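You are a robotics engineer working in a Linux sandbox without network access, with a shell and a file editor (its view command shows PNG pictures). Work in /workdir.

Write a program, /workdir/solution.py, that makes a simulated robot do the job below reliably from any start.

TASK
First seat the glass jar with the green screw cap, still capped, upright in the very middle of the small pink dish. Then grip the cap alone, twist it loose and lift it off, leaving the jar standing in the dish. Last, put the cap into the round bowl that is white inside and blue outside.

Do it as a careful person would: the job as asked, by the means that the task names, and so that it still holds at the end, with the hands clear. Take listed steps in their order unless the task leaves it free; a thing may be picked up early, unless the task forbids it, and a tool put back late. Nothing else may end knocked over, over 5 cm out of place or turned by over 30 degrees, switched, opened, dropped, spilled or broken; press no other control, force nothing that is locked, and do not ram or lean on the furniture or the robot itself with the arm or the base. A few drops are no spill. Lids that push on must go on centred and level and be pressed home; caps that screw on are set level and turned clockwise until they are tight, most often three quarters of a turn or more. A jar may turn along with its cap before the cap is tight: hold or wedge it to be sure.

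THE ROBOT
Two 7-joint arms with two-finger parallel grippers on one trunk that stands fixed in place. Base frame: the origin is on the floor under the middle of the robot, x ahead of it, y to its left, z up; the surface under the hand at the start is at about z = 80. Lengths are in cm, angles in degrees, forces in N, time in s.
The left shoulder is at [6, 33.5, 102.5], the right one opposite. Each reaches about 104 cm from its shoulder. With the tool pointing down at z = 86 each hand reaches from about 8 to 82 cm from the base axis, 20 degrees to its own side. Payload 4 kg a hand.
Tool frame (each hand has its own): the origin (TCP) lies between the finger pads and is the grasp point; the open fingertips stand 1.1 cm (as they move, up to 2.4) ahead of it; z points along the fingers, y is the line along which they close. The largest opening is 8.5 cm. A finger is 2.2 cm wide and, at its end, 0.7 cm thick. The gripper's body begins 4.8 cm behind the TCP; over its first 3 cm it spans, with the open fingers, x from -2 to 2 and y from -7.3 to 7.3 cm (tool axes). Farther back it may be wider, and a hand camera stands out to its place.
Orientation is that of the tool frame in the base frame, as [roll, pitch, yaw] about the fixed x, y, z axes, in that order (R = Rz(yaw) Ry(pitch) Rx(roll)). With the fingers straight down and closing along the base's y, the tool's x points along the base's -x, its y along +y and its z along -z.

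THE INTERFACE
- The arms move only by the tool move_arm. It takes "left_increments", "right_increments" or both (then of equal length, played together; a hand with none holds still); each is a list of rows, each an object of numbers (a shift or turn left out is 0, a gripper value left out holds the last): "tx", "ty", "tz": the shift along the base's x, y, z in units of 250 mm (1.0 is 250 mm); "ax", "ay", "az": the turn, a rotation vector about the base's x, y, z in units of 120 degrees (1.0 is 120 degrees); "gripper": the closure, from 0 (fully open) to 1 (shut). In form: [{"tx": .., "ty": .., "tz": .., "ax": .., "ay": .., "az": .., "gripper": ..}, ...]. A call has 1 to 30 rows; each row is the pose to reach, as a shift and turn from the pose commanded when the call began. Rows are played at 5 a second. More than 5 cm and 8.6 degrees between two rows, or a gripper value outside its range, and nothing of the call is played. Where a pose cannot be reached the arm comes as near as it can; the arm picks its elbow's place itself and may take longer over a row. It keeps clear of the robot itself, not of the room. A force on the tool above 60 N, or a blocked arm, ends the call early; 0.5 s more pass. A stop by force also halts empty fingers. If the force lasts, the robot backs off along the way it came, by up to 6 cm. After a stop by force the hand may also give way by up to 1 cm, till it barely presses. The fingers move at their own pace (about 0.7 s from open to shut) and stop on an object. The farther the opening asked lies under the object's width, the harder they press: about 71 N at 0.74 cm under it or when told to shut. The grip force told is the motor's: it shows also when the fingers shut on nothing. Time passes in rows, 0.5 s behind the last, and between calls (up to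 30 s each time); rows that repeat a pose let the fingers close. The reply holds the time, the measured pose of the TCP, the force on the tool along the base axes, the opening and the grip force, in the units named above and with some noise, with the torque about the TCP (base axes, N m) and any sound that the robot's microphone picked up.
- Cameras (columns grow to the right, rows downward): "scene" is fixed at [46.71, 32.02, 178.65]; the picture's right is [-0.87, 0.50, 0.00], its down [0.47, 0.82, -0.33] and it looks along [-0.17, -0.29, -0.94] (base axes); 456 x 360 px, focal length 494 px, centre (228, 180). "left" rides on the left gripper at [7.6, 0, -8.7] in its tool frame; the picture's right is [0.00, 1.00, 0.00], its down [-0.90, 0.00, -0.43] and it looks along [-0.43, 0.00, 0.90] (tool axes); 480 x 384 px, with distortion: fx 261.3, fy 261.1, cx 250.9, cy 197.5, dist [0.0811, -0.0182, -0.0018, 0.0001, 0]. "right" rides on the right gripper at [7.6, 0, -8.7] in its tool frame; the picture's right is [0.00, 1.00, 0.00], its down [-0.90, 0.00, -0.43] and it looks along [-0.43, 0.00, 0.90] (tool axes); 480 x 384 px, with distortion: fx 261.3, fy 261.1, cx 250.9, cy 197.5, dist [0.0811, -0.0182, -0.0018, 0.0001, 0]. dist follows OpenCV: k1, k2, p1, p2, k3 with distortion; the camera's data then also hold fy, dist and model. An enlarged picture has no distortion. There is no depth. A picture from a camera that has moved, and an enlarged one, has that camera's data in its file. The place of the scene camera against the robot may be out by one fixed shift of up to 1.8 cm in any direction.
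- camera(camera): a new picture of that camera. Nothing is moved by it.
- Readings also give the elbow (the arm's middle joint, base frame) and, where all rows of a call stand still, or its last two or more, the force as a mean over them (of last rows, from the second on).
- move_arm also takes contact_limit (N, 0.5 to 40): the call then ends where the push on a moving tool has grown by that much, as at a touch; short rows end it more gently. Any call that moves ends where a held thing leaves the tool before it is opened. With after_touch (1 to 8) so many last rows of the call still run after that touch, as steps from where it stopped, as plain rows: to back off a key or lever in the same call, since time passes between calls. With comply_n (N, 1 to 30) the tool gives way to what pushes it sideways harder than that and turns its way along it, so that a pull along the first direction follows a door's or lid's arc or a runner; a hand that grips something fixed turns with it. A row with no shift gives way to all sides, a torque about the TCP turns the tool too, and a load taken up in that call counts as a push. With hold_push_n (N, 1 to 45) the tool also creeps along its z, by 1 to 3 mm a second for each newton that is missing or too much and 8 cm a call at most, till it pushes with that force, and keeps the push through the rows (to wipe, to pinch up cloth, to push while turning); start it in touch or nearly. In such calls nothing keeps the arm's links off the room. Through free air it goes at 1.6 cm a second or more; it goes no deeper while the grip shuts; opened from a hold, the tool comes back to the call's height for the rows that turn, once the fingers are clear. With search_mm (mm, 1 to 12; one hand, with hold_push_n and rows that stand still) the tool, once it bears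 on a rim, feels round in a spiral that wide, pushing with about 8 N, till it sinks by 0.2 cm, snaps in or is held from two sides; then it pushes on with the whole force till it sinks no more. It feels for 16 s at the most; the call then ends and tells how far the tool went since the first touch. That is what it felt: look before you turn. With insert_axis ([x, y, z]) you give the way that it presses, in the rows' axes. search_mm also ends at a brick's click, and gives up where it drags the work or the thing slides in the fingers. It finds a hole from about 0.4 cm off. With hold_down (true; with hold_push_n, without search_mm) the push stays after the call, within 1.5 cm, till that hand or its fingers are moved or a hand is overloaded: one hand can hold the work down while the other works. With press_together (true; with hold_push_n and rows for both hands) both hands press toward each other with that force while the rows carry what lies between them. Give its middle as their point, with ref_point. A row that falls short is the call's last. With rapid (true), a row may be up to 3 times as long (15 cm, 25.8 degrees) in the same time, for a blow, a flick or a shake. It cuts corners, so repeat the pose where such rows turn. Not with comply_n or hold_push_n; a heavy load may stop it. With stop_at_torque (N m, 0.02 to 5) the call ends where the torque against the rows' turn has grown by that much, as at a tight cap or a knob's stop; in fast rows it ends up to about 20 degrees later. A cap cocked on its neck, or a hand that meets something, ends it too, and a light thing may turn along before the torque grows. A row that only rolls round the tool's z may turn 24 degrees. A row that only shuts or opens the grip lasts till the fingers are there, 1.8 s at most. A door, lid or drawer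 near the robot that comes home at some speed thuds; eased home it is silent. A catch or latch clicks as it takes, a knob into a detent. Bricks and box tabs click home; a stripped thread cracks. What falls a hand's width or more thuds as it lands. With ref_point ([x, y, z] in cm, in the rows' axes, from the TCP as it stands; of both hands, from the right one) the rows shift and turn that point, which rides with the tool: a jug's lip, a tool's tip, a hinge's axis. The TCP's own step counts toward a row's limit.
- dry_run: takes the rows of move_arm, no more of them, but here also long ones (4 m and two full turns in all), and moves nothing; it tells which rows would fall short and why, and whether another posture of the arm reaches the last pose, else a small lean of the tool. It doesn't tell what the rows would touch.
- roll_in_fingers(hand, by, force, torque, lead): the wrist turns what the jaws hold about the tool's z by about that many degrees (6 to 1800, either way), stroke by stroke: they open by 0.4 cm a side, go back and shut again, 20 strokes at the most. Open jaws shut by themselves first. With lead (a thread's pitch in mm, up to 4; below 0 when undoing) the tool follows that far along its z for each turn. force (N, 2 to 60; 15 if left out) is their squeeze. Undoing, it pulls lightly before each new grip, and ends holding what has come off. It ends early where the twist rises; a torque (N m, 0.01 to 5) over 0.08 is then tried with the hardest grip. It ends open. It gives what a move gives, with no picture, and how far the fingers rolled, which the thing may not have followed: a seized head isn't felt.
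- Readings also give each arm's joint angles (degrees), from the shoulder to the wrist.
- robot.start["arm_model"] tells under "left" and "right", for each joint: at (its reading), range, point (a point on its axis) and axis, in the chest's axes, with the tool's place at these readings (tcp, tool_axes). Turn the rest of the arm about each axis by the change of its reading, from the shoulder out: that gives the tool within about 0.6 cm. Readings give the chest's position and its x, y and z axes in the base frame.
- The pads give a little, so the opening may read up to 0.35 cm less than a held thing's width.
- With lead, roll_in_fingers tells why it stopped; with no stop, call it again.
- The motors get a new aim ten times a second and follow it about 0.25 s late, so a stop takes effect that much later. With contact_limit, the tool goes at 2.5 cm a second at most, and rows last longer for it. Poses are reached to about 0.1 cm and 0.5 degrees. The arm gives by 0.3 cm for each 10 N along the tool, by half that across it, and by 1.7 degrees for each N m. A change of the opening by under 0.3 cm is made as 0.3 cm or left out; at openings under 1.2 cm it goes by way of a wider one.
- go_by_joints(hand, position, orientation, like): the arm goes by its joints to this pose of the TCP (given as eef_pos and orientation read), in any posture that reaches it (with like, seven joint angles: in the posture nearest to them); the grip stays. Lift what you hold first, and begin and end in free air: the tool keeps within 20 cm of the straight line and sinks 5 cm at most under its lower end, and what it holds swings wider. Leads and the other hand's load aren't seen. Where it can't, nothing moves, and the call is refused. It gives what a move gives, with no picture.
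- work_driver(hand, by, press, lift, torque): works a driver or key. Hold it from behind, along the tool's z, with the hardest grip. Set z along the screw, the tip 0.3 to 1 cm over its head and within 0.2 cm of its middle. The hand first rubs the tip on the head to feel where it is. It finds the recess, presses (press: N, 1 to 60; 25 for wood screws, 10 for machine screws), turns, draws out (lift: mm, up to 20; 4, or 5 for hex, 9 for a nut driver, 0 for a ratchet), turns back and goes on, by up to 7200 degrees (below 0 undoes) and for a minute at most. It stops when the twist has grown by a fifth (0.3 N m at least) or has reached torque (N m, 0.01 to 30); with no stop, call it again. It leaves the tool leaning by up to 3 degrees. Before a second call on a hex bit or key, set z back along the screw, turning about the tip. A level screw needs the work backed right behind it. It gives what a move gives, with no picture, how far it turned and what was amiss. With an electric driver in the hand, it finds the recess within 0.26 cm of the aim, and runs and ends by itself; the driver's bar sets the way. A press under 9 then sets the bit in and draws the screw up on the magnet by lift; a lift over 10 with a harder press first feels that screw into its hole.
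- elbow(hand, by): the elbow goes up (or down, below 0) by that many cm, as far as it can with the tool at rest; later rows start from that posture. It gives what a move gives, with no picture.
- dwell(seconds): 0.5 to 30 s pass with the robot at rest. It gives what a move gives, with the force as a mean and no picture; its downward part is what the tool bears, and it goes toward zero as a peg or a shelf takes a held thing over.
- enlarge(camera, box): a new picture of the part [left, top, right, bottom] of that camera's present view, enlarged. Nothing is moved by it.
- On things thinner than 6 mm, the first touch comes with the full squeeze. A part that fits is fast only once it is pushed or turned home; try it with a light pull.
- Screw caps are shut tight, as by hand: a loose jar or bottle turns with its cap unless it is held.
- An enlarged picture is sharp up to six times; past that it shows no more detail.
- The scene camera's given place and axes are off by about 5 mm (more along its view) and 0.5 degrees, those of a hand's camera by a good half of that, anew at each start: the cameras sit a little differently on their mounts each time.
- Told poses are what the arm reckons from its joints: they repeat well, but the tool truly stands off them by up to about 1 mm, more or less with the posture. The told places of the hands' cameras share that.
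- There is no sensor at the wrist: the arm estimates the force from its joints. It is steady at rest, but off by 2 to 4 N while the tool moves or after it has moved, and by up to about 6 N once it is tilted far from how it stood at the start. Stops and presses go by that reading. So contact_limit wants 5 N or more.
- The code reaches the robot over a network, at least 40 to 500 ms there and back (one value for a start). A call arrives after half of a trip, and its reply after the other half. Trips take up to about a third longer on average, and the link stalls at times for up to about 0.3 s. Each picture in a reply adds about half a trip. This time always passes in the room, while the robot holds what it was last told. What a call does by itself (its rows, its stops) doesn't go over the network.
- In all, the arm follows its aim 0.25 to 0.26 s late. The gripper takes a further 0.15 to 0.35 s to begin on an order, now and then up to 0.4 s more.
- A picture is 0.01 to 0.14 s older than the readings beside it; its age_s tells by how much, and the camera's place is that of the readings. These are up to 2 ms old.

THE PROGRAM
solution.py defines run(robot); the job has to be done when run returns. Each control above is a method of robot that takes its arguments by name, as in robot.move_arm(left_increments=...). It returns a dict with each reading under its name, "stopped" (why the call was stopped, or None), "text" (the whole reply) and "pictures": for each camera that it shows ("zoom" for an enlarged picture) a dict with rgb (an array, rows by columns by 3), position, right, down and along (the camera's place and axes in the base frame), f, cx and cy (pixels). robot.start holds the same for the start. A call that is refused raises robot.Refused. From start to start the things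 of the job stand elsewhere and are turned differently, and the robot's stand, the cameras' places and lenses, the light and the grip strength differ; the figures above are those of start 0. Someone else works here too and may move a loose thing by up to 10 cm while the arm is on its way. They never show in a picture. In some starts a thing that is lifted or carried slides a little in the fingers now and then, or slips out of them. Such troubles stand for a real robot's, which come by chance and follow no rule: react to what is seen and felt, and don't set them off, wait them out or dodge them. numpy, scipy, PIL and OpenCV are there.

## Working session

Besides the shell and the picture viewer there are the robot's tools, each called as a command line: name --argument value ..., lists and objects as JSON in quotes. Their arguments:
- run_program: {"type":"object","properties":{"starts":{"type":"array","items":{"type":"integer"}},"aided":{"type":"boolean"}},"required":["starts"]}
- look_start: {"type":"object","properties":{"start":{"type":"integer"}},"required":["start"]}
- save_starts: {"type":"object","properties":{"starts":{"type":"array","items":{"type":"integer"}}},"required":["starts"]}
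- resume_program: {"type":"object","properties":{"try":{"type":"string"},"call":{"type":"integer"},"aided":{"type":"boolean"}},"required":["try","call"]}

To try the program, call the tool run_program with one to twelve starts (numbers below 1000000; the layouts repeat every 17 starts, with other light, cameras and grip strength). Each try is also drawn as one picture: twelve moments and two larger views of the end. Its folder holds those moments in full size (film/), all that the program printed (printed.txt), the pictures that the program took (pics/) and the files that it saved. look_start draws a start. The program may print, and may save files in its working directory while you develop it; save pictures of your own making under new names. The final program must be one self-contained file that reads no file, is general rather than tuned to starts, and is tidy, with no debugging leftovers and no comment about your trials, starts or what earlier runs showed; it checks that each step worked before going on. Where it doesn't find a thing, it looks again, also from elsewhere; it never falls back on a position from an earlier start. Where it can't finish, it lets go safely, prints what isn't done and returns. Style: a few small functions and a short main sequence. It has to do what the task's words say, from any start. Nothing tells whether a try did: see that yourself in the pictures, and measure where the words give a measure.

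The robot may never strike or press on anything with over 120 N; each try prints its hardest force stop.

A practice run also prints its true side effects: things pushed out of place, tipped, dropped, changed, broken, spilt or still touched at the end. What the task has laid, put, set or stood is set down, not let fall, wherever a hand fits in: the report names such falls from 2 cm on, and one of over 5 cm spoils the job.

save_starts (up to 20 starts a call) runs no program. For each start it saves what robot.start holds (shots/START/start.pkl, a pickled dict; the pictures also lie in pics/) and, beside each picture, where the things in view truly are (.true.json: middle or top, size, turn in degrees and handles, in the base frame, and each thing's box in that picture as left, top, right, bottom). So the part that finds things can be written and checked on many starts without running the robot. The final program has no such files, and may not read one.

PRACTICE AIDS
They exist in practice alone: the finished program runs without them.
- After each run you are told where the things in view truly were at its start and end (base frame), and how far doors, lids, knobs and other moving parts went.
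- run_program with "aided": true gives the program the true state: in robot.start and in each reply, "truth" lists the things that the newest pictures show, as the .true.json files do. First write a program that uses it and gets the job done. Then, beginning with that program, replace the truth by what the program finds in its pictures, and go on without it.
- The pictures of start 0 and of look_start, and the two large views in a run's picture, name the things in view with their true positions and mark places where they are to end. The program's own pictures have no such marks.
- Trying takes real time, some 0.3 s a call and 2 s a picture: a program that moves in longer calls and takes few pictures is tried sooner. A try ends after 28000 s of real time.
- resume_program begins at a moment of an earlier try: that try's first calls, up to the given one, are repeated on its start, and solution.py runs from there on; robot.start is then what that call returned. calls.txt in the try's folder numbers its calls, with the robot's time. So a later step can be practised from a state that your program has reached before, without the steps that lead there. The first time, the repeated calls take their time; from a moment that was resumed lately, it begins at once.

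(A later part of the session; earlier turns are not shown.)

run_program --starts '[1011,1012,1013,1014,1015,1016,1017,2001,2002,2003]'

```text
start 1011: the program ran to its end; ended at 232 s after 119 calls; force stops 0; side effects: none; picture: runs/036_start1011/film.png
truly, at the start (base frame, cm): mint jar middle [25.5, -3.8, 85.4], turned -98.0 degrees; jewellery dish top [39.2, 14.8, 80.3], turned 30.0 degrees; lid middle [25.5, -3.8, 90.4], turned -98.0 degrees; cereal bowl top [48.9, -14.2, 80.8], turned -20.0 degrees; cereal bowl middle [48.9, -14.2, 83.4], turned -20.0 degrees; arcade game left button middle [33.5, -32.0, 88.2], slid to -0.0 (shut 0.0, open 0.3); arcade game middle [42.5, -42.0, 101.3], turned -90.0 degrees; arcade game right button middle [33.5, -36.5, 88.2], slid to -0.0 (shut 0.0, open 0.3); jewellery dish middle [39.2, 14.8, 80.9], turned 30.0 degrees; calculator divide key middle [38.7, 32.9, 82.4], slid to -0.0 (shut 0.0, open 0.2); calculator times key middle [35.5, 32.9, 82.4], slid to -0.0 (shut 0.0, open 0.2); calculator minus key middle [32.3, 32.9, 82.4], slid to -0.0 (shut 0.0, open 0.2); arcade game start button middle [33.5, -44.0, 88.2], slid to -0.0 (shut 0.0, open 0.3); calculator nine key middle [38.7, 36.3, 82.4], slid to -0.0 (shut 0.0, open 0.2); calculator six key middle [35.5, 36.3, 82.4], slid to -0.0 (shut 0.0, open 0.2); calculator plus key middle [29.1, 32.9, 82.4], slid to -0.0 (shut 0.0, open 0.2)
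truly, at the end (base frame, cm): mint jar middle [39.4, 14.6, 85.8], turned -64.0 degrees; lid middle [49.3, -14.3, 81.5], turned -124.0 degrees; cereal bowl top [48.9, -14.2, 80.8], turned -20.0 degrees; arcade game middle [42.5, -42.0, 101.3], turned -90.0 degrees; arcade game right button middle [33.5, -36.5, 88.2], slid to -0.0 (shut 0.0, open 0.3); arcade game left button middle [33.5, -32.0, 88.2], slid to -0.0 (shut 0.0, open 0.3); arcade game start button middle [33.5, -44.0, 88.2], slid to -0.0 (shut 0.0, open 0.3); arcade game fire button middle [33.5, -51.5, 88.2], slid to -0.0 (shut 0.0, open 0.3); calculator clear key middle [29.1, 43.1, 82.4], slid to -0.0 (shut 0.0, open 0.2); calculator zero key middle [29.1, 39.7, 82.4], slid to -0.0 (shut 0.0, open 0.2); calculator equals key middle [29.1, 36.3, 82.4], slid to -0.0 (shut 0.0, open 0.2); calculator one key middle [32.3, 43.1, 82.4], slid to -0.0 (shut 0.0, open 0.2); calculator two key middle [32.3, 39.7, 82.4], slid to -0.0 (shut 0.0, open 0.2); calculator three key middle [32.3, 36.3, 82.4], slid to -0.0 (shut 0.0, open 0.2); calculator plus key middle [29.1, 32.9, 82.4], slid to -0.0 (shut 0.0, open 0.2); arcade game switch middle [27.0, -52.0, 83.7], turned to -0.0 degrees (shut 0.0, open 50.0)
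truly, parts that move: arcade game left button slides from 0 (shut) to 3 (open) mm: -0 at the start, -0 to -0 on the way, -0 at the end; arcade game right button slides from 0 (shut) to 3 (open) mm: -0 at the start, -0 to -0 on the way, -0 at the end; calculator divide key slides from 0 (shut) to 2 (open) mm: -0 at the start, -0 to -0 on the way, -0 at the end; calculator times key slides from 0 (shut) to 2 (open) mm: -0 at the start, -0 to -0 on the way, -0 at the end; calculator minus key slides from 0 (shut) to 2 (open) mm: -0 at the start, -0 to -0 on the way, -0 at the end; arcade game start button slides from 0 (shut) to 3 (open) mm: -0 at the start, -0 to -0 on the way, -0 at the end; calculator nine key slides from 0 (shut) to 2 (open) mm: -0 at the start, -0 to -0 on the way, -0 at the end; calculator six key slides from 0 (shut) to 2 (open) mm: -0 at the start, -0 to -0 on the way, -0 at the end
Done: the open jar stands in the dish and its cap lies in the bowl.

start 1012: the program ran to its end; ended at 248 s after 120 calls; force stops 0; side effects: none; picture: runs/036_start1012/film.png
truly, at the start (base frame, cm): mint jar middle [49.5, 2.2, 85.4], turned -27.0 degrees; jewellery dish top [54.1, 21.3, 80.3], turned -90.0 degrees; lid middle [49.5, 2.2, 90.4], turned -27.0 degrees; cereal bowl top [45.4, -15.4, 80.8], turned -173.0 degrees; calculator minus key middle [42.3, 32.9, 82.4], slid to -0.0 (shut 0.0, open 0.2); calculator plus key middle [39.1, 32.9, 82.4], slid to -0.0 (shut 0.0, open 0.2); calculator times key middle [45.5, 32.9, 82.4], slid to -0.0 (shut 0.0, open 0.2); calculator divide key middle [48.7, 32.9, 82.4], slid to -0.0 (shut 0.0, open 0.2); jewellery dish middle [54.1, 21.3, 80.9], turned -90.0 degrees; calculator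 three key middle [42.3, 36.3, 82.4], slid to -0.0 (shut 0.0, open 0.2); calculator equals key middle [39.1, 36.3, 82.4], slid to -0.0 (shut 0.0, open 0.2); calculator six key middle [45.5, 36.3, 82.4], slid to -0.0 (shut 0.0, open 0.2); calculator nine key middle [48.7, 36.3, 82.4], slid to -0.0 (shut 0.0, open 0.2); calculator two key middle [42.3, 39.7, 82.4], slid to -0.0 (shut 0.0, open 0.2); calculator zero key middle [39.1, 39.7, 82.4], slid to -0.0 (shut 0.0, open 0.2); calculator five key middle [45.5, 39.7, 82.4], slid to -0.0 (shut 0.0, open 0.2)
truly, at the end (base frame, cm): mint jar middle [54.1, 21.3, 85.8], turned 63.0 degrees; lid middle [45.7, -15.5, 81.5], turned -99.0 degrees; cereal bowl top [45.4, -15.4, 80.8], turned -173.0 degrees; arcade game right button middle [43.5, -36.5, 88.2], slid to -0.0 (shut 0.0, open 0.3); arcade game left button middle [43.5, -32.0, 88.2], slid to -0.0 (shut 0.0, open 0.3); arcade game start button middle [43.5, -44.0, 88.2], slid to -0.0 (shut 0.0, open 0.3); arcade game fire button middle [43.5, -51.5, 88.2], slid to -0.0 (shut 0.0, open 0.3); arcade game middle [52.5, -42.0, 101.3], turned -90.0 degrees; calculator clear key middle [39.1, 43.1, 82.4], slid to -0.0 (shut 0.0, open 0.2); calculator zero key middle [39.1, 39.7, 82.4], slid to -0.0 (shut 0.0, open 0.2); arcade game switch middle [37.0, -52.0, 83.7], turned to -0.0 degrees (shut 0.0, open 50.0); calculator equals key middle [39.1, 36.3, 82.4], slid to -0.0 (shut 0.0, open 0.2); calculator plus key middle [39.1, 32.9, 82.4], slid to -0.0 (shut 0.0, open 0.2); calculator one key middle [42.3, 43.1, 82.4], slid to -0.0 (shut 0.0, open 0.2); calculator two key middle [42.3, 39.7, 82.4], slid to -0.0 (shut 0.0, open 0.2); calculator three key middle [42.3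, 36.3, 82.4], slid to -0.0 (shut 0.0, open 0.2)
truly, parts that move: calculator minus key slides from 0 (shut) to 2 (open) mm: -0 at the start, -0 to -0 on the way, -0 at the end; calculator plus key slides from 0 (shut) to 2 (open) mm: -0 at the start, -0 to -0 on the way, -0 at the end; calculator times key slides from 0 (shut) to 2 (open) mm: -0 at the start, -0 to -0 on the way, -0 at the end; calculator divide key slides from 0 (shut) to 2 (open) mm: -0 at the start, -0 to -0 on the way, -0 at the end; calculator three key slides from 0 (shut) to 2 (open) mm: -0 at the start, -0 to -0 on the way, -0 at the end; calculator equals key slides from 0 (shut) to 2 (open) mm: -0 at the start, -0 to -0 on the way, -0 at the end; calculator six key slides from 0 (shut) to 2 (open) mm: -0 at the start, -0 to -0 on the way, -0 at the end; calculator nine key slides from 0 (shut) to 2 (open) mm: -0 at the start, -0 to -0 on the way, -0 at the end
Done: the open jar stands in the dish and its cap lies in the bowl.

start 1013: the program ran to its end; ended at 279 s after 128 calls; force stops 0; side effects: none; picture: runs/036_start1013/film.png
truly, at the start (base frame, cm): mint jar middle [49.2, 0.2, 85.4], turned 129.0 degrees; jewellery dish top [32.8, 21.0, 80.3], turned -94.0 degrees; lid middle [49.2, 0.2, 90.4], turned 129.0 degrees; cereal bowl top [57.4, -15.3, 80.8], turned 9.0 degrees; arcade game left button middle [38.5, -32.0, 88.2], slid to -0.0 (shut 0.0, open 0.3); arcade game right button middle [38.5, -36.5, 88.2], slid to -0.0 (shut 0.0, open 0.3); arcade game middle [47.5, -42.0, 101.3], turned -90.0 degrees; cereal bowl middle [57.4, -15.3, 83.4], turned 9.0 degrees; arcade game start button middle [38.5, -44.0, 88.2], slid to -0.0 (shut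 0.0, open 0.3); jewellery dish middle [32.8, 21.0, 80.9], turned -94.0 degrees; calculator divide key middle [43.7, 32.9, 82.4], slid to -0.0 (shut 0.0, open 0.2); calculator times key middle [40.5, 32.9, 82.4], slid to -0.0 (shut 0.0, open 0.2); calculator minus key middle [37.3, 32.9, 82.4], slid to -0.0 (shut 0.0, open 0.2); calculator plus key middle [34.1, 32.9, 82.4], slid to -0.0 (shut 0.0, open 0.2); arcade game fire button middle [38.5, -51.5, 88.2], slid to -0.0 (shut 0.0, open 0.3); calculator nine key middle [43.7, 36.3, 82.4], slid to -0.0 (shut 0.0, open 0.2)
truly, at the end (base frame, cm): mint jar middle [32.7, 21.1, 85.8], turned -145.0 degrees; lid middle [57.8, -15.4, 81.5], turned 178.0 degrees; cereal bowl top [57.4, -15.3, 80.8], turned 9.0 degrees; arcade game right button middle [38.5, -36.5, 88.2], slid to -0.0 (shut 0.0, open 0.3); arcade game left button middle [38.5, -32.0, 88.2], slid to -0.0 (shut 0.0, open 0.3); arcade game start button middle [38.5, -44.0, 88.2], slid to -0.0 (shut 0.0, open 0.3); arcade game middle [47.5, -42.0, 101.3], turned -90.0 degrees; arcade game fire button middle [38.5, -51.5, 88.2], slid to -0.0 (shut 0.0, open 0.3); calculator clear key middle [34.1, 43.1, 82.4], slid to -0.0 (shut 0.0, open 0.2); calculator zero key middle [34.1, 39.7, 82.4], slid to -0.0 (shut 0.0, open 0.2); calculator equals key middle [34.1, 36.3, 82.4], slid to -0.0 (shut 0.0, open 0.2); arcade game switch middle [32.0, -52.0, 83.7], turned to -0.0 degrees (shut 0.0, open 50.0); calculator one key middle [37.3, 43.1, 82.4], slid to -0.0 (shut 0.0, open 0.2); calculator two key middle [37.3, 39.7, 82.4], slid to -0.0 (shut 0.0, open 0.2); calculator plus key middle [34.1, 32.9, 82.4], slid to -0.0 (shut 0.0, open 0.2); calculator three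 key middle [37.3, 36.3, 82.4], slid to -0.0 (shut 0.0, open 0.2)
truly, parts that move: arcade game left button slides from 0 (shut) to 3 (open) mm: -0 at the start, -0 to -0 on the way, -0 at the end; arcade game right button slides from 0 (shut) to 3 (open) mm: -0 at the start, -0 to -0 on the way, -0 at the end; arcade game start button slides from 0 (shut) to 3 (open) mm: -0 at the start, -0 to -0 on the way, -0 at the end; calculator divide key slides from 0 (shut) to 2 (open) mm: -0 at the start, -0 to -0 on the way, -0 at the end; calculator times key slides from 0 (shut) to 2 (open) mm: -0 at the start, -0 to -0 on the way, -0 at the end; calculator minus key slides from 0 (shut) to 2 (open) mm: -0 at the start, -0 to -0 on the way, -0 at the end; calculator plus key slides from 0 (shut) to 2 (open) mm: -0 at the start, -0 to -0 on the way, -0 at the end; arcade game fire button slides from 0 (shut) to 3 (open) mm: -0 at the start, -0 to -0 on the way, -0 at the end
Done: the open jar stands in the dish and its cap lies in the bowl.

start 1014: the program ran to its end; ended at 583 s after 330 calls; force stops 0; side effects: none; picture: runs/036_start1014/film.png
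truly, at the start (base frame, cm): mint jar middle [53.2, 5.8, 85.4], turned 174.0 degrees; jewellery dish top [44.0, 19.6, 80.3], turned -10.0 degrees; lid middle [53.2, 5.8, 90.4], turned 174.0 degrees; cereal bowl top [34.4, 1.8, 80.8], turned 20.0 degrees; calculator divide key middle [43.7, 32.9, 82.4], slid to -0.0 (shut 0.0, open 0.2); calculator times key middle [40.5, 32.9, 82.4], slid to -0.0 (shut 0.0, open 0.2); calculator nine key middle [43.7, 36.3, 82.4], slid to -0.0 (shut 0.0, open 0.2); calculator six key middle [40.5, 36.3, 82.4], slid to -0.0 (shut 0.0, open 0.2); calculator minus key middle [37.3, 32.9, 82.4], slid to -0.0 (shut 0.0, open 0.2); calculator eight key middle [43.7, 39.7, 82.4], slid to -0.0 (shut 0.0, open 0.2); calculator three key middle [37.3, 36.3, 82.4], slid to -0.0 (shut 0.0, open 0.2); calculator five key middle [40.5, 39.7, 82.4], slid to -0.0 (shut 0.0, open 0.2); cereal bowl middle [34.4, 1.8, 83.4], turned 20.0 degrees; calculator plus key middle [34.1, 32.9, 82.4], slid to -0.0 (shut 0.0, open 0.2); calculator middle [42.0, 38.0, 81.1], turned -90.0 degrees; calculator two key middle [37.3, 39.7, 82.4], slid to -0.0 (shut 0.0, open 0.2)
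truly, at the end (base frame, cm): mint jar middle [53.1, 5.8, 85.4], turned -140.0 degrees; jewellery dish top [45.6, 19.0, 80.3], turned -15.0 degrees; lid middle [53.1, 5.8, 90.7], turned 26.0 degrees; cereal bowl top [34.4, 1.8, 80.8], turned 20.0 degrees; jewellery dish middle [45.6, 19.0, 80.9], turned -15.0 degrees; cereal bowl middle [34.4, 1.8, 83.4], turned 20.0 degrees; arcade game right button middle [38.5, -36.5, 88.2], slid to -0.0 (shut 0.0, open 0.3); arcade game left button middle [38.5, -32.0, 88.2], slid to -0.0 (shut 0.0, open 0.3); arcade game start button middle [38.5, -44.0, 88.2], slid to -0.0 (shut 0.0, open 0.3); arcade game middle [47.5, -42.0, 101.3], turned -90.0 degrees; arcade game fire button middle [38.5, -51.5, 88.2], slid to -0.0 (shut 0.0, open 0.3); calculator divide key middle [43.7, 32.9, 82.4], slid to -0.0 (shut 0.0, open 0.2); arcade game switch middle [32.0, -52.0, 83.7], turned to -0.0 degrees (shut 0.0, open 50.0); calculator times key middle [40.5, 32.9, 82.4], slid to -0.0 (shut 0.0, open 0.2); calculator minus key middle [37.3, 32.9, 82.4], slid to -0.0 (shut 0.0, open 0.2); calculator nine key middle [43.7, 36.3, 82.4], slid to -0.0 (shut 0.0, open 0.2)
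truly, parts that move: calculator divide key slides from 0 (shut) to 2 (open) mm: -0 at the start, -0 to -0 on the way, -0 at the end; calculator times key slides from 0 (shut) to 2 (open) mm: -0 at the start, -0 to -0 on the way, -0 at the end; calculator nine key slides from 0 (shut) to 2 (open) mm: -0 at the start, -0 to -0 on the way, -0 at the end; calculator six key slides from 0 (shut) to 2 (open) mm: -0 at the start, -0 to -0 on the way, -0 at the end; calculator minus key slides from 0 (shut) to 2 (open) mm: -0 at the start, -0 to -0 on the way, -0 at the end; calculator eight key slides from 0 (shut) to 2 (open) mm: -0 at the start, -0 to -0 on the way, -0 at the end; calculator three key slides from 0 (shut) to 2 (open) mm: -0 at the start, -0 to -0 on the way, -0 at the end; calculator five key slides from 0 (shut) to 2 (open) mm: -0 at the start, -0 to -0 on the way, -0 at the end
Trying again: the fingers missed the cap
Trying again: the jar does not go down into the dish
Trying again: the jar does not go down into the dish
Trying again: the jar does not go down into the dish
Trying again: the jar does not go down into the dish
Trying again: stopped in row 4 (left hand): the held thing left the tool; the commanded pose is now the measured one
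Giving up: the jar does not go down into the dish. Not done: seat the jar in the dish; twist its cap off; put the cap into the bowl; see that the jar is still seated and draw back.

start 1015: the program ran to its end; ended at 283 s after 136 calls; force stops 0; side effects: none; picture: runs/036_start1015/film.png
truly, at the start (base frame, cm): mint jar middle [29.7, 8.8, 85.4], turned -75.0 degrees; jewellery dish top [49.5, 28.3, 80.3], turned -85.0 degrees; lid middle [29.7, 8.8, 90.4], turned -75.0 degrees; cereal bowl top [45.0, -0.8, 80.8], turned 176.0 degrees; calculator divide key middle [38.7, 37.9, 82.4], slid to -0.0 (shut 0.0, open 0.2); jewellery dish middle [49.5, 28.3, 80.9], turned -85.0 degrees; calculator times key middle [35.5, 37.9, 82.4], slid to -0.0 (shut 0.0, open 0.2); calculator nine key middle [38.7, 41.3, 82.4], slid to -0.0 (shut 0.0, open 0.2); calculator six key middle [35.5, 41.3, 82.4], slid to -0.0 (shut 0.0, open 0.2); calculator minus key middle [32.3, 37.9, 82.4], slid to -0.0 (shut 0.0, open 0.2); calculator eight key middle [38.7, 44.7, 82.4], slid to -0.0 (shut 0.0, open 0.2); calculator middle [37.0, 43.0, 81.1], turned -90.0 degrees; calculator three key middle [32.3, 41.3, 82.4], slid to -0.0 (shut 0.0, open 0.2); cereal bowl middle [45.0, -0.8, 83.4], turned 176.0 degrees; calculator five key middle [35.5, 44.7, 82.4], slid to -0.0 (shut 0.0, open 0.2); calculator plus key middle [29.1, 37.9, 82.4], slid to -0.0 (shut 0.0, open 0.2)
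truly, at the end (base frame, cm): mint jar middle [49.8, 28.7, 85.8], turned 47.0 degrees; lid middle [45.4, -1.1, 81.5], turned -125.0 degrees; cereal bowl top [45.0, -0.9, 80.8], turned 176.0 degrees; arcade game middle [42.5, -37.0, 101.3], turned -90.0 degrees; arcade game start button middle [33.5, -39.0, 88.2], slid to -0.0 (shut 0.0, open 0.3); arcade game right button middle [33.5, -31.5, 88.2], slid to -0.0 (shut 0.0, open 0.3); arcade game fire button middle [33.5, -46.5, 88.2], slid to -0.0 (shut 0.0, open 0.3); arcade game left button middle [33.5, -27.0, 88.2], slid to -0.0 (shut 0.0, open 0.3); arcade game switch middle [27.0, -47.0, 83.7], turned to -0.0 degrees (shut 0.0, open 50.0); calculator equals key middle [29.1, 41.3, 82.4], slid to -0.0 (shut 0.0, open 0.2); calculator zero key middle [29.1, 44.7, 82.4], slid to -0.0 (shut 0.0, open 0.2); calculator plus key middle [29.1, 37.9, 82.4], slid to -0.0 (shut 0.0, open 0.2); calculator clear key middle [29.1, 48.1, 82.4], slid to -0.0 (shut 0.0, open 0.2); calculator three key middle [32.3, 41.3, 82.4], slid to -0.0 (shut 0.0, open 0.2); calculator two key middle [32.3, 44.7, 82.4], slid to -0.0 (shut 0.0, open 0.2); calculator minus key middle [32.3, 37.9, 82.4], slid to -0.0 (shut 0.0, open 0.2)
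truly, parts that move: calculator divide key slides from 0 (shut) to 2 (open) mm: -0 at the start, -0 to -0 on the way, -0 at the end; calculator times key slides from 0 (shut) to 2 (open) mm: -0 at the start, -0 to -0 on the way, -0 at the end; calculator nine key slides from 0 (shut) to 2 (open) mm: -0 at the start, -0 to -0 on the way, -0 at the end; calculator six key slides from 0 (shut) to 2 (open) mm: -0 at the start, -0 to -0 on the way, -0 at the end; calculator minus key slides from 0 (shut) to 2 (open) mm: -0 at the start, -0 to -0 on the way, -0 at the end; calculator eight key slides from 0 (shut) to 2 (open) mm: -0 at the start, -0 to -0 on the way, -0 at the end; calculator three key slides from 0 (shut) to 2 (open) mm: -0 at the start, -0 to -0 on the way, -0 at the end; calculator five key slides from 0 (shut) to 2 (open) mm: -0 at the start, -0 to -0 on the way, -0 at the end
Trying again: stopped in row 12 (left hand): the held thing left the tool; the commanded pose is now the measured one
Done: the open jar stands in the dish and its cap lies in the bowl.

start 1016: the program ran to its end; ended at 229 s after 112 calls; force stops 0; side effects: none; picture: runs/036_start1016/film.png
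truly, at the start (base frame, cm): mint jar middle [30.8, -6.6, 85.4], turned 113.0 degrees; jewellery dish top [56.1, 9.8, 80.3], turned -160.0 degrees; lid middle [30.8, -6.6, 90.4], turned 113.0 degrees; cereal bowl top [48.7, -6.8, 80.8], turned -99.0 degrees; arcade game left button middle [38.5, -32.0, 88.2], slid to -0.0 (shut 0.0, open 0.3); arcade game right button middle [38.5, -36.5, 88.2], slid to -0.0 (shut 0.0, open 0.3); arcade game middle [47.5, -42.0, 101.3], turned -90.0 degrees; arcade game start button middle [38.5, -44.0, 88.2], slid to -0.0 (shut 0.0, open 0.3); cereal bowl middle [48.7, -6.8, 83.4], turned -99.0 degrees; calculator divide key middle [43.7, 32.9, 82.4], slid to -0.0 (shut 0.0, open 0.2); calculator times key middle [40.5, 32.9, 82.4], slid to -0.0 (shut 0.0, open 0.2); calculator minus key middle [37.3, 32.9, 82.4], slid to -0.0 (shut 0.0, open 0.2); calculator plus key middle [34.1, 32.9, 82.4], slid to -0.0 (shut 0.0, open 0.2); calculator nine key middle [43.7, 36.3, 82.4], slid to -0.0 (shut 0.0, open 0.2); calculator six key middle [40.5, 36.3, 82.4], slid to -0.0 (shut 0.0, open 0.2); calculator three key middle [37.3, 36.3, 82.4], slid to -0.0 (shut 0.0, open 0.2)
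truly, at the end (base frame, cm): mint jar middle [56.0, 9.8, 85.8], turned 132.0 degrees; lid middle [49.1, -6.9, 81.5], turned 70.0 degrees; cereal bowl top [48.7, -6.8, 80.8], turned -99.0 degrees; arcade game right button middle [38.5, -36.5, 88.2], slid to -0.0 (shut 0.0, open 0.3); arcade game left button middle [38.5, -32.0, 88.2], slid to -0.0 (shut 0.0, open 0.3); arcade game start button middle [38.5, -44.0, 88.2], slid to -0.0 (shut 0.0, open 0.3); arcade game middle [47.5, -42.0, 101.3], turned -90.0 degrees; arcade game fire button middle [38.5, -51.5, 88.2], slid to -0.0 (shut 0.0, open 0.3); calculator clear key middle [34.1, 43.1, 82.4], slid to -0.0 (shut 0.0, open 0.2); calculator zero key middle [34.1, 39.7, 82.4], slid to -0.0 (shut 0.0, open 0.2); calculator equals key middle [34.1, 36.3, 82.4], slid to -0.0 (shut 0.0, open 0.2); arcade game switch middle [32.0, -52.0, 83.7], turned to -0.0 degrees (shut 0.0, open 50.0); calculator one key middle [37.3, 43.1, 82.4], slid to -0.0 (shut 0.0, open 0.2); calculator two key middle [37.3, 39.7, 82.4], slid to -0.0 (shut 0.0, open 0.2); calculator plus key middle [34.1, 32.9, 82.4], slid to -0.0 (shut 0.0, open 0.2); calculator three key middle [37.3, 36.3, 82.4], slid to -0.0 (shut 0.0, open 0.2)
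truly, parts that move: arcade game left button slides from 0 (shut) to 3 (open) mm: -0 at the start, -0 to -0 on the way, -0 at the end; arcade game right button slides from 0 (shut) to 3 (open) mm: -0 at the start, -0 to -0 on the way, -0 at the end; arcade game start button slides from 0 (shut) to 3 (open) mm: -0 at the start, -0 to -0 on the way, -0 at the end; calculator divide key slides from 0 (shut) to 2 (open) mm: -0 at the start, -0 to -0 on the way, -0 at the end; calculator times key slides from 0 (shut) to 2 (open) mm: -0 at the start, -0 to -0 on the way, -0 at the end; calculator minus key slides from 0 (shut) to 2 (open) mm: -0 at the start, -0 to -0 on the way, -0 at the end; calculator plus key slides from 0 (shut) to 2 (open) mm: -0 at the start, -0 to -0 on the way, -0 at the end; calculator nine key slides from 0 (shut) to 2 (open) mm: -0 at the start, -0 to -0 on the way, -0 at the end
Done: the open jar stands in the dish and its cap lies in the bowl.

start 1017: the program ran to its end; ended at 274 s after 130 calls; force stops 0; side effects: none; picture: runs/036_start1017/film.png
truly, at the start (base frame, cm): mint jar middle [31.1, -1.3, 85.4], turned 87.0 degrees; jewellery dish top [53.4, 4.3, 80.3], turned -78.0 degrees; lid middle [31.1, -1.3, 90.4], turned 87.0 degrees; cereal bowl top [61.5, -14.5, 80.8], turned -118.0 degrees; arcade game left button middle [38.5, -37.0, 88.2], slid to -0.0 (shut 0.0, open 0.3); arcade game middle [47.5, -47.0, 101.3], turned -90.0 degrees; cereal bowl middle [61.5, -14.5, 83.4], turned -118.0 degrees; arcade game right button middle [38.5, -41.5, 88.2], slid to -0.0 (shut 0.0, open 0.3); calculator divide key middle [43.7, 27.9, 82.4], slid to -0.0 (shut 0.0, open 0.2); calculator times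 key middle [40.5, 27.9, 82.4], slid to -0.0 (shut 0.0, open 0.2); calculator minus key middle [37.3, 27.9, 82.4], slid to -0.0 (shut 0.0, open 0.2); calculator plus key middle [34.1, 27.9, 82.4], slid to -0.0 (shut 0.0, open 0.2); calculator nine key middle [43.7, 31.3, 82.4], slid to -0.0 (shut 0.0, open 0.2); calculator six key middle [40.5, 31.3, 82.4], slid to -0.0 (shut 0.0, open 0.2); jewellery dish middle [53.4, 4.3, 80.9], turned -78.0 degrees; calculator three key middle [37.3, 31.3, 82.4], slid to -0.0 (shut 0.0, open 0.2)
truly, at the end (base frame, cm): mint jar middle [53.4, 4.2, 85.8], turned -172.0 degrees; jewellery dish top [53.4, 4.3, 80.3], turned -78.0 degrees; lid middle [31.2, -1.3, 80.7], turned 146.0 degrees; cereal bowl top [61.5, -14.5, 80.8], turned -118.0 degrees; jewellery dish middle [53.4, 4.3, 80.9], turned -78.0 degrees; calculator clear key middle [34.1, 38.1, 82.4], slid to -0.0 (shut 0.0, open 0.2); calculator zero key middle [34.1, 34.7, 82.4], slid to -0.0 (shut 0.0, open 0.2); calculator plus key middle [34.1, 27.9, 82.4], slid to -0.0 (shut 0.0, open 0.2); calculator minus key middle [37.3, 27.9, 82.4], slid to -0.0 (shut 0.0, open 0.2); calculator one key middle [37.3, 38.1, 82.4], slid to -0.0 (shut 0.0, open 0.2); calculator equals key middle [34.1, 31.3, 82.4], slid to -0.0 (shut 0.0, open 0.2); calculator two key middle [37.3, 34.7, 82.4], slid to -0.0 (shut 0.0, open 0.2); calculator times key middle [40.5, 27.9, 82.4], slid to -0.0 (shut 0.0, open 0.2); calculator four key middle [40.5, 38.1, 82.4], slid to -0.0 (shut 0.0, open 0.2); calculator three key middle [37.3, 31.3, 82.4], slid to -0.0 (shut 0.0, open 0.2); calculator divide key middle [43.7, 27.9, 82.4], slid to -0.0 (shut 0.0, open 0.2)
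truly, parts that move: arcade game left button slides from 0 (shut) to 3 (open) mm: -0 at the start, -0 to -0 on the way, -0 at the end; arcade game right button slides from 0 (shut) to 3 (open) mm: -0 at the start, -0 to -0 on the way, -0 at the end; calculator divide key slides from 0 (shut) to 2 (open) mm: -0 at the start, -0 to -0 on the way, -0 at the end; calculator times key slides from 0 (shut) to 2 (open) mm: -0 at the start, -0 to -0 on the way, -0 at the end; calculator minus key slides from 0 (shut) to 2 (open) mm: -0 at the start, -0 to -0 on the way, -0 at the end; calculator plus key slides from 0 (shut) to 2 (open) mm: -0 at the start, -0 to -0 on the way, -0 at the end; calculator nine key slides from 0 (shut) to 2 (open) mm: -0 at the start, -0 to -0 on the way, -0 at the end; calculator six key slides from 0 (shut) to 2 (open) mm: -0 at the start, -0 to -0 on the way, -0 at the end
Trying again: stopped in row 14 (right hand): the arm was blocked; the commanded pose is now the measured one
Trying again: stopped in row 3 (right hand): the arm was blocked; the commanded pose is now the measured one
Trying again: stopped in row 3 (right hand): the arm was blocked; the commanded pose is now the measured one
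Trying again: stopped in row 3 (right hand): the arm was blocked; the commanded pose is now the measured one
Trying again: stopped in row 3 (right hand): the arm was blocked; the commanded pose is now the measured one
Giving up: stopped in row 3 (right hand): the arm was blocked; the commanded pose is now the measured one. Not done: put the cap into the bowl; see that the jar is still seated and draw back.

start 2001: the program ran to its end; ended at 276 s after 134 calls; force stops 0; side effects: none; picture: runs/036_start2001/film.png
truly, at the start (base frame, cm): mint jar middle [29.7, 8.8, 85.4], turned -75.0 degrees; jewellery dish top [49.5, 28.3, 80.3], turned -85.0 degrees; lid middle [29.7, 8.8, 90.4], turned -75.0 degrees; cereal bowl top [45.0, -0.8, 80.8], turned 176.0 degrees; calculator eight key middle [38.7, 44.7, 82.4], slid to -0.0 (shut 0.0, open 0.2); calculator seven key middle [38.7, 48.1, 82.4], slid to -0.0 (shut 0.0, open 0.2); calculator nine key middle [38.7, 41.3, 82.4], slid to -0.0 (shut 0.0, open 0.2); calculator divide key middle [38.7, 37.9, 82.4], slid to -0.0 (shut 0.0, open 0.2); calculator five key middle [35.5, 44.7, 82.4], slid to -0.0 (shut 0.0, open 0.2); calculator four key middle [35.5, 48.1, 82.4], slid to -0.0 (shut 0.0, open 0.2); calculator six key middle [35.5, 41.3, 82.4], slid to -0.0 (shut 0.0, open 0.2); calculator middle [37.0, 43.0, 81.1], turned -90.0 degrees; calculator times key middle [35.5, 37.9, 82.4], slid to -0.0 (shut 0.0, open 0.2); calculator two key middle [32.3, 44.7, 82.4], slid to -0.0 (shut 0.0, open 0.2); calculator one key middle [32.3, 48.1, 82.4], slid to -0.0 (shut 0.0, open 0.2); calculator three key middle [32.3, 41.3, 82.4], slid to -0.0 (shut 0.0, open 0.2)
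truly, at the end (base frame, cm): mint jar middle [49.6, 28.4, 85.8], turned 20.0 degrees; lid middle [45.1, -1.0, 81.5], turned -151.0 degrees; cereal bowl top [45.0, -0.9, 80.8], turned 176.0 degrees; arcade game middle [42.5, -37.0, 101.3], turned -90.0 degrees; arcade game start button middle [33.5, -39.0, 88.2], slid to -0.0 (shut 0.0, open 0.3); arcade game right button middle [33.5, -31.5, 88.2], slid to -0.0 (shut 0.0, open 0.3); arcade game fire button middle [33.5, -46.5, 88.2], slid to -0.0 (shut 0.0, open 0.3); arcade game left button middle [33.5, -27.0, 88.2], slid to -0.0 (shut 0.0, open 0.3); arcade game switch middle [27.0, -47.0, 83.7], turned to -0.0 degrees (shut 0.0, open 50.0); calculator equals key middle [29.1, 41.3, 82.4], slid to -0.0 (shut 0.0, open 0.2); calculator zero key middle [29.1, 44.7, 82.4], slid to -0.0 (shut 0.0, open 0.2); calculator plus key middle [29.1, 37.9, 82.4], slid to -0.0 (shut 0.0, open 0.2); calculator clear key middle [29.1, 48.1, 82.4], slid to -0.0 (shut 0.0, open 0.2); calculator three key middle [32.3, 41.3, 82.4], slid to -0.0 (shut 0.0, open 0.2); calculator two key middle [32.3, 44.7, 82.4], slid to -0.0 (shut 0.0, open 0.2); calculator minus key middle [32.3, 37.9, 82.4], slid to -0.0 (shut 0.0, open 0.2)
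truly, parts that move: calculator eight key slides from 0 (shut) to 2 (open) mm: -0 at the start, -0 to -0 on the way, -0 at the end; calculator seven key slides from 0 (shut) to 2 (open) mm: -0 at the start, -0 to -0 on the way, -0 at the end; calculator nine key slides from 0 (shut) to 2 (open) mm: -0 at the start, -0 to -0 on the way, -0 at the end; calculator divide key slides from 0 (shut) to 2 (open) mm: -0 at the start, -0 to -0 on the way, -0 at the end; calculator five key slides from 0 (shut) to 2 (open) mm: -0 at the start, -0 to -0 on the way, -0 at the end; calculator four key slides from 0 (shut) to 2 (open) mm: -0 at the start, -0 to -0 on the way, -0 at the end; calculator six key slides from 0 (shut) to 2 (open) mm: -0 at the start, -0 to -0 on the way, -0 at the end; calculator times key slides from 0 (shut) to 2 (open) mm: -0 at the start, -0 to -0 on the way, -0 at the end
Trying again: stopped in row 4 (left hand): the held thing left the tool; the commanded pose is now the measured one
Done: the open jar stands in the dish and its cap lies in the bowl.

start 2002: the program ran to its end; ended at 249 s after 113 calls; force stops 0; side effects: none; picture: runs/036_start2002/film.png
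truly, at the start (base frame, cm): mint jar middle [30.8, -6.6, 85.4], turned 113.0 degrees; jewellery dish top [56.1, 9.8, 80.3], turned -160.0 degrees; lid middle [30.8, -6.6, 90.4], turned 113.0 degrees; cereal bowl top [48.7, -6.8, 80.8], turned -99.0 degrees; arcade game left button middle [38.5, -32.0, 88.2], slid to -0.0 (shut 0.0, open 0.3); arcade game right button middle [38.5, -36.5, 88.2], slid to -0.0 (shut 0.0, open 0.3); arcade game middle [47.5, -42.0, 101.3], turned -90.0 degrees; calculator divide key middle [43.7, 32.9, 82.4], slid to -0.0 (shut 0.0, open 0.2); jewellery dish middle [56.1, 9.8, 80.9], turned -160.0 degrees; calculator times key middle [40.5, 32.9, 82.4], slid to -0.0 (shut 0.0, open 0.2); calculator nine key middle [43.7, 36.3, 82.4], slid to -0.0 (shut 0.0, open 0.2); cereal bowl middle [48.7, -6.8, 83.4], turned -99.0 degrees; arcade game start button middle [38.5, -44.0, 88.2], slid to -0.0 (shut 0.0, open 0.3); calculator minus key middle [37.3, 32.9, 82.4], slid to -0.0 (shut 0.0, open 0.2); calculator six key middle [40.5, 36.3, 82.4], slid to -0.0 (shut 0.0, open 0.2); calculator eight key middle [43.7, 39.7, 82.4], slid to -0.0 (shut 0.0, open 0.2)
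truly, at the end (base frame, cm): mint jar middle [56.0, 9.7, 85.8], turned 131.0 degrees; lid middle [48.8, -7.2, 81.5], turned 68.0 degrees; cereal bowl top [48.7, -6.9, 80.8], turned -100.0 degrees; jewellery dish middle [56.1, 9.7, 80.9], turned -160.0 degrees; cereal bowl middle [48.7, -6.9, 83.4], turned -100.0 degrees; calculator divide key middle [43.7, 32.9, 82.4], slid to -0.0 (shut 0.0, open 0.2); calculator times key middle [40.5, 32.9, 82.4], slid to -0.0 (shut 0.0, open 0.2); calculator clear key middle [34.1, 43.1, 82.4], slid to -0.0 (shut 0.0, open 0.2); calculator zero key middle [34.1, 39.7, 82.4], slid to -0.0 (shut 0.0, open 0.2); calculator equals key middle [34.1, 36.3, 82.4], slid to -0.0 (shut 0.0, open 0.2); calculator nine key middle [43.7, 36.3, 82.4], slid to -0.0 (shut 0.0, open 0.2); calculator minus key middle [37.3, 32.9, 82.4], slid to -0.0 (shut 0.0, open 0.2); calculator one key middle [37.3, 43.1, 82.4], slid to -0.0 (shut 0.0, open 0.2); calculator two key middle [37.3, 39.7, 82.4], slid to -0.0 (shut 0.0, open 0.2); calculator plus key middle [34.1, 32.9, 82.4], slid to -0.0 (shut 0.0, open 0.2); calculator three key middle [37.3, 36.3, 82.4], slid to -0.0 (shut 0.0, open 0.2)
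truly, parts that move: arcade game left button slides from 0 (shut) to 3 (open) mm: -0 at the start, -0 to -0 on the way, -0 at the end; arcade game right button slides from 0 (shut) to 3 (open) mm: -0 at the start, -0 to -0 on the way, -0 at the end; calculator divide key slides from 0 (shut) to 2 (open) mm: -0 at the start, -0 to -0 on the way, -0 at the end; calculator times key slides from 0 (shut) to 2 (open) mm: -0 at the start, -0 to -0 on the way, -0 at the end; calculator nine key slides from 0 (shut) to 2 (open) mm: -0 at the start, -0 to -0 on the way, -0 at the end; arcade game start button slides from 0 (shut) to 3 (open) mm: -0 at the start, -0 to -0 on the way, -0 at the end; calculator minus key slides from 0 (shut) to 2 (open) mm: -0 at the start, -0 to -0 on the way, -0 at the end; calculator six key slides from 0 (shut) to 2 (open) mm: -0 at the start, -0 to -0 on the way, -0 at the end
Giving up: the dish is not where it was expected. Not done: see that the jar is still seated and draw back.

start 2003: the program ran to its end; ended at 247 s after 125 calls; force stops 0; side effects: none; picture: runs/036_start2003/film.png
truly, at the start (base frame, cm): mint jar middle [31.1, -1.3, 85.4], turned 87.0 degrees; jewellery dish top [53.4, 4.3, 80.3], turned -78.0 degrees; lid middle [31.1, -1.3, 90.4], turned 87.0 degrees; cereal bowl top [61.5, -14.5, 80.8], turned -118.0 degrees; arcade game left button middle [38.5, -37.0, 88.2], slid to -0.0 (shut 0.0, open 0.3); calculator divide key middle [43.7, 27.9, 82.4], slid to -0.0 (shut 0.0, open 0.2); calculator times key middle [40.5, 27.9, 82.4], slid to -0.0 (shut 0.0, open 0.2); calculator minus key middle [37.3, 27.9, 82.4], slid to -0.0 (shut 0.0, open 0.2); calculator plus key middle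 [34.1, 27.9, 82.4], slid to -0.0 (shut 0.0, open 0.2); calculator nine key middle [43.7, 31.3, 82.4], slid to -0.0 (shut 0.0, open 0.2); calculator six key middle [40.5, 31.3, 82.4], slid to -0.0 (shut 0.0, open 0.2); calculator three key middle [37.3, 31.3, 82.4], slid to -0.0 (shut 0.0, open 0.2); arcade game right button middle [38.5, -41.5, 88.2], slid to -0.0 (shut 0.0, open 0.3); calculator equals key middle [34.1, 31.3, 82.4], slid to -0.0 (shut 0.0, open 0.2); arcade game middle [47.5, -47.0, 101.3], turned -90.0 degrees; calculator middle [42.0, 33.0, 81.1], turned -90.0 degrees
truly, at the end (base frame, cm): mint jar middle [53.5, 4.2, 85.8], turned -172.0 degrees; lid middle [61.9, -14.5, 81.5], turned 124.0 degrees; cereal bowl top [61.5, -14.4, 80.8], turned -118.0 degrees; arcade game left button middle [38.5, -37.0, 88.2], slid to -0.0 (shut 0.0, open 0.3); arcade game right button middle [38.5, -41.5, 88.2], slid to -0.0 (shut 0.0, open 0.3); arcade game start button middle [38.5, -49.0, 88.2], slid to -0.0 (shut 0.0, open 0.3); arcade game middle [47.5, -47.0, 101.3], turned -90.0 degrees; calculator clear key middle [34.1, 38.1, 82.4], slid to -0.0 (shut 0.0, open 0.2); calculator zero key middle [34.1, 34.7, 82.4], slid to -0.0 (shut 0.0, open 0.2); arcade game fire button middle [38.5, -56.5, 88.2], slid to -0.0 (shut 0.0, open 0.3); calculator one key middle [37.3, 38.1, 82.4], slid to -0.0 (shut 0.0, open 0.2); calculator equals key middle [34.1, 31.3, 82.4], slid to -0.0 (shut 0.0, open 0.2); calculator two key middle [37.3, 34.7, 82.4], slid to -0.0 (shut 0.0, open 0.2); calculator four key middle [40.5, 38.1, 82.4], slid to -0.0 (shut 0.0, open 0.2); calculator three key middle [37.3, 31.3, 82.4], slid to -0.0 (shut 0.0, open 0.2); calculator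 plus key middle [34.1, 27.9, 82.4], slid to -0.0 (shut 0.0, open 0.2)
truly, parts that move: arcade game left button slides from 0 (shut) to 3 (open) mm: -0 at the start, -0 to -0 on the way, -0 at the end; calculator divide key slides from 0 (shut) to 2 (open) mm: -0 at the start, -0 to -0 on the way, -0 at the end; calculator times key slides from 0 (shut) to 2 (open) mm: -0 at the start, -0 to -0 on the way, -0 at the end; calculator minus key slides from 0 (shut) to 2 (open) mm: -0 at the start, -0 to -0 on the way, -0 at the end; calculator plus key slides from 0 (shut) to 2 (open) mm: -0 at the start, -0 to -0 on the way, -0 at the end; calculator nine key slides from 0 (shut) to 2 (open) mm: -0 at the start, -0 to -0 on the way, -0 at the end; calculator six key slides from 0 (shut) to 2 (open) mm: -0 at the start, -0 to -0 on the way, -0 at the end; calculator three key slides from 0 (shut) to 2 (open) mm: -0 at the start, -0 to -0 on the way, -0 at the end
Done: the open jar stands in the dish and its cap lies in the bowl.
```

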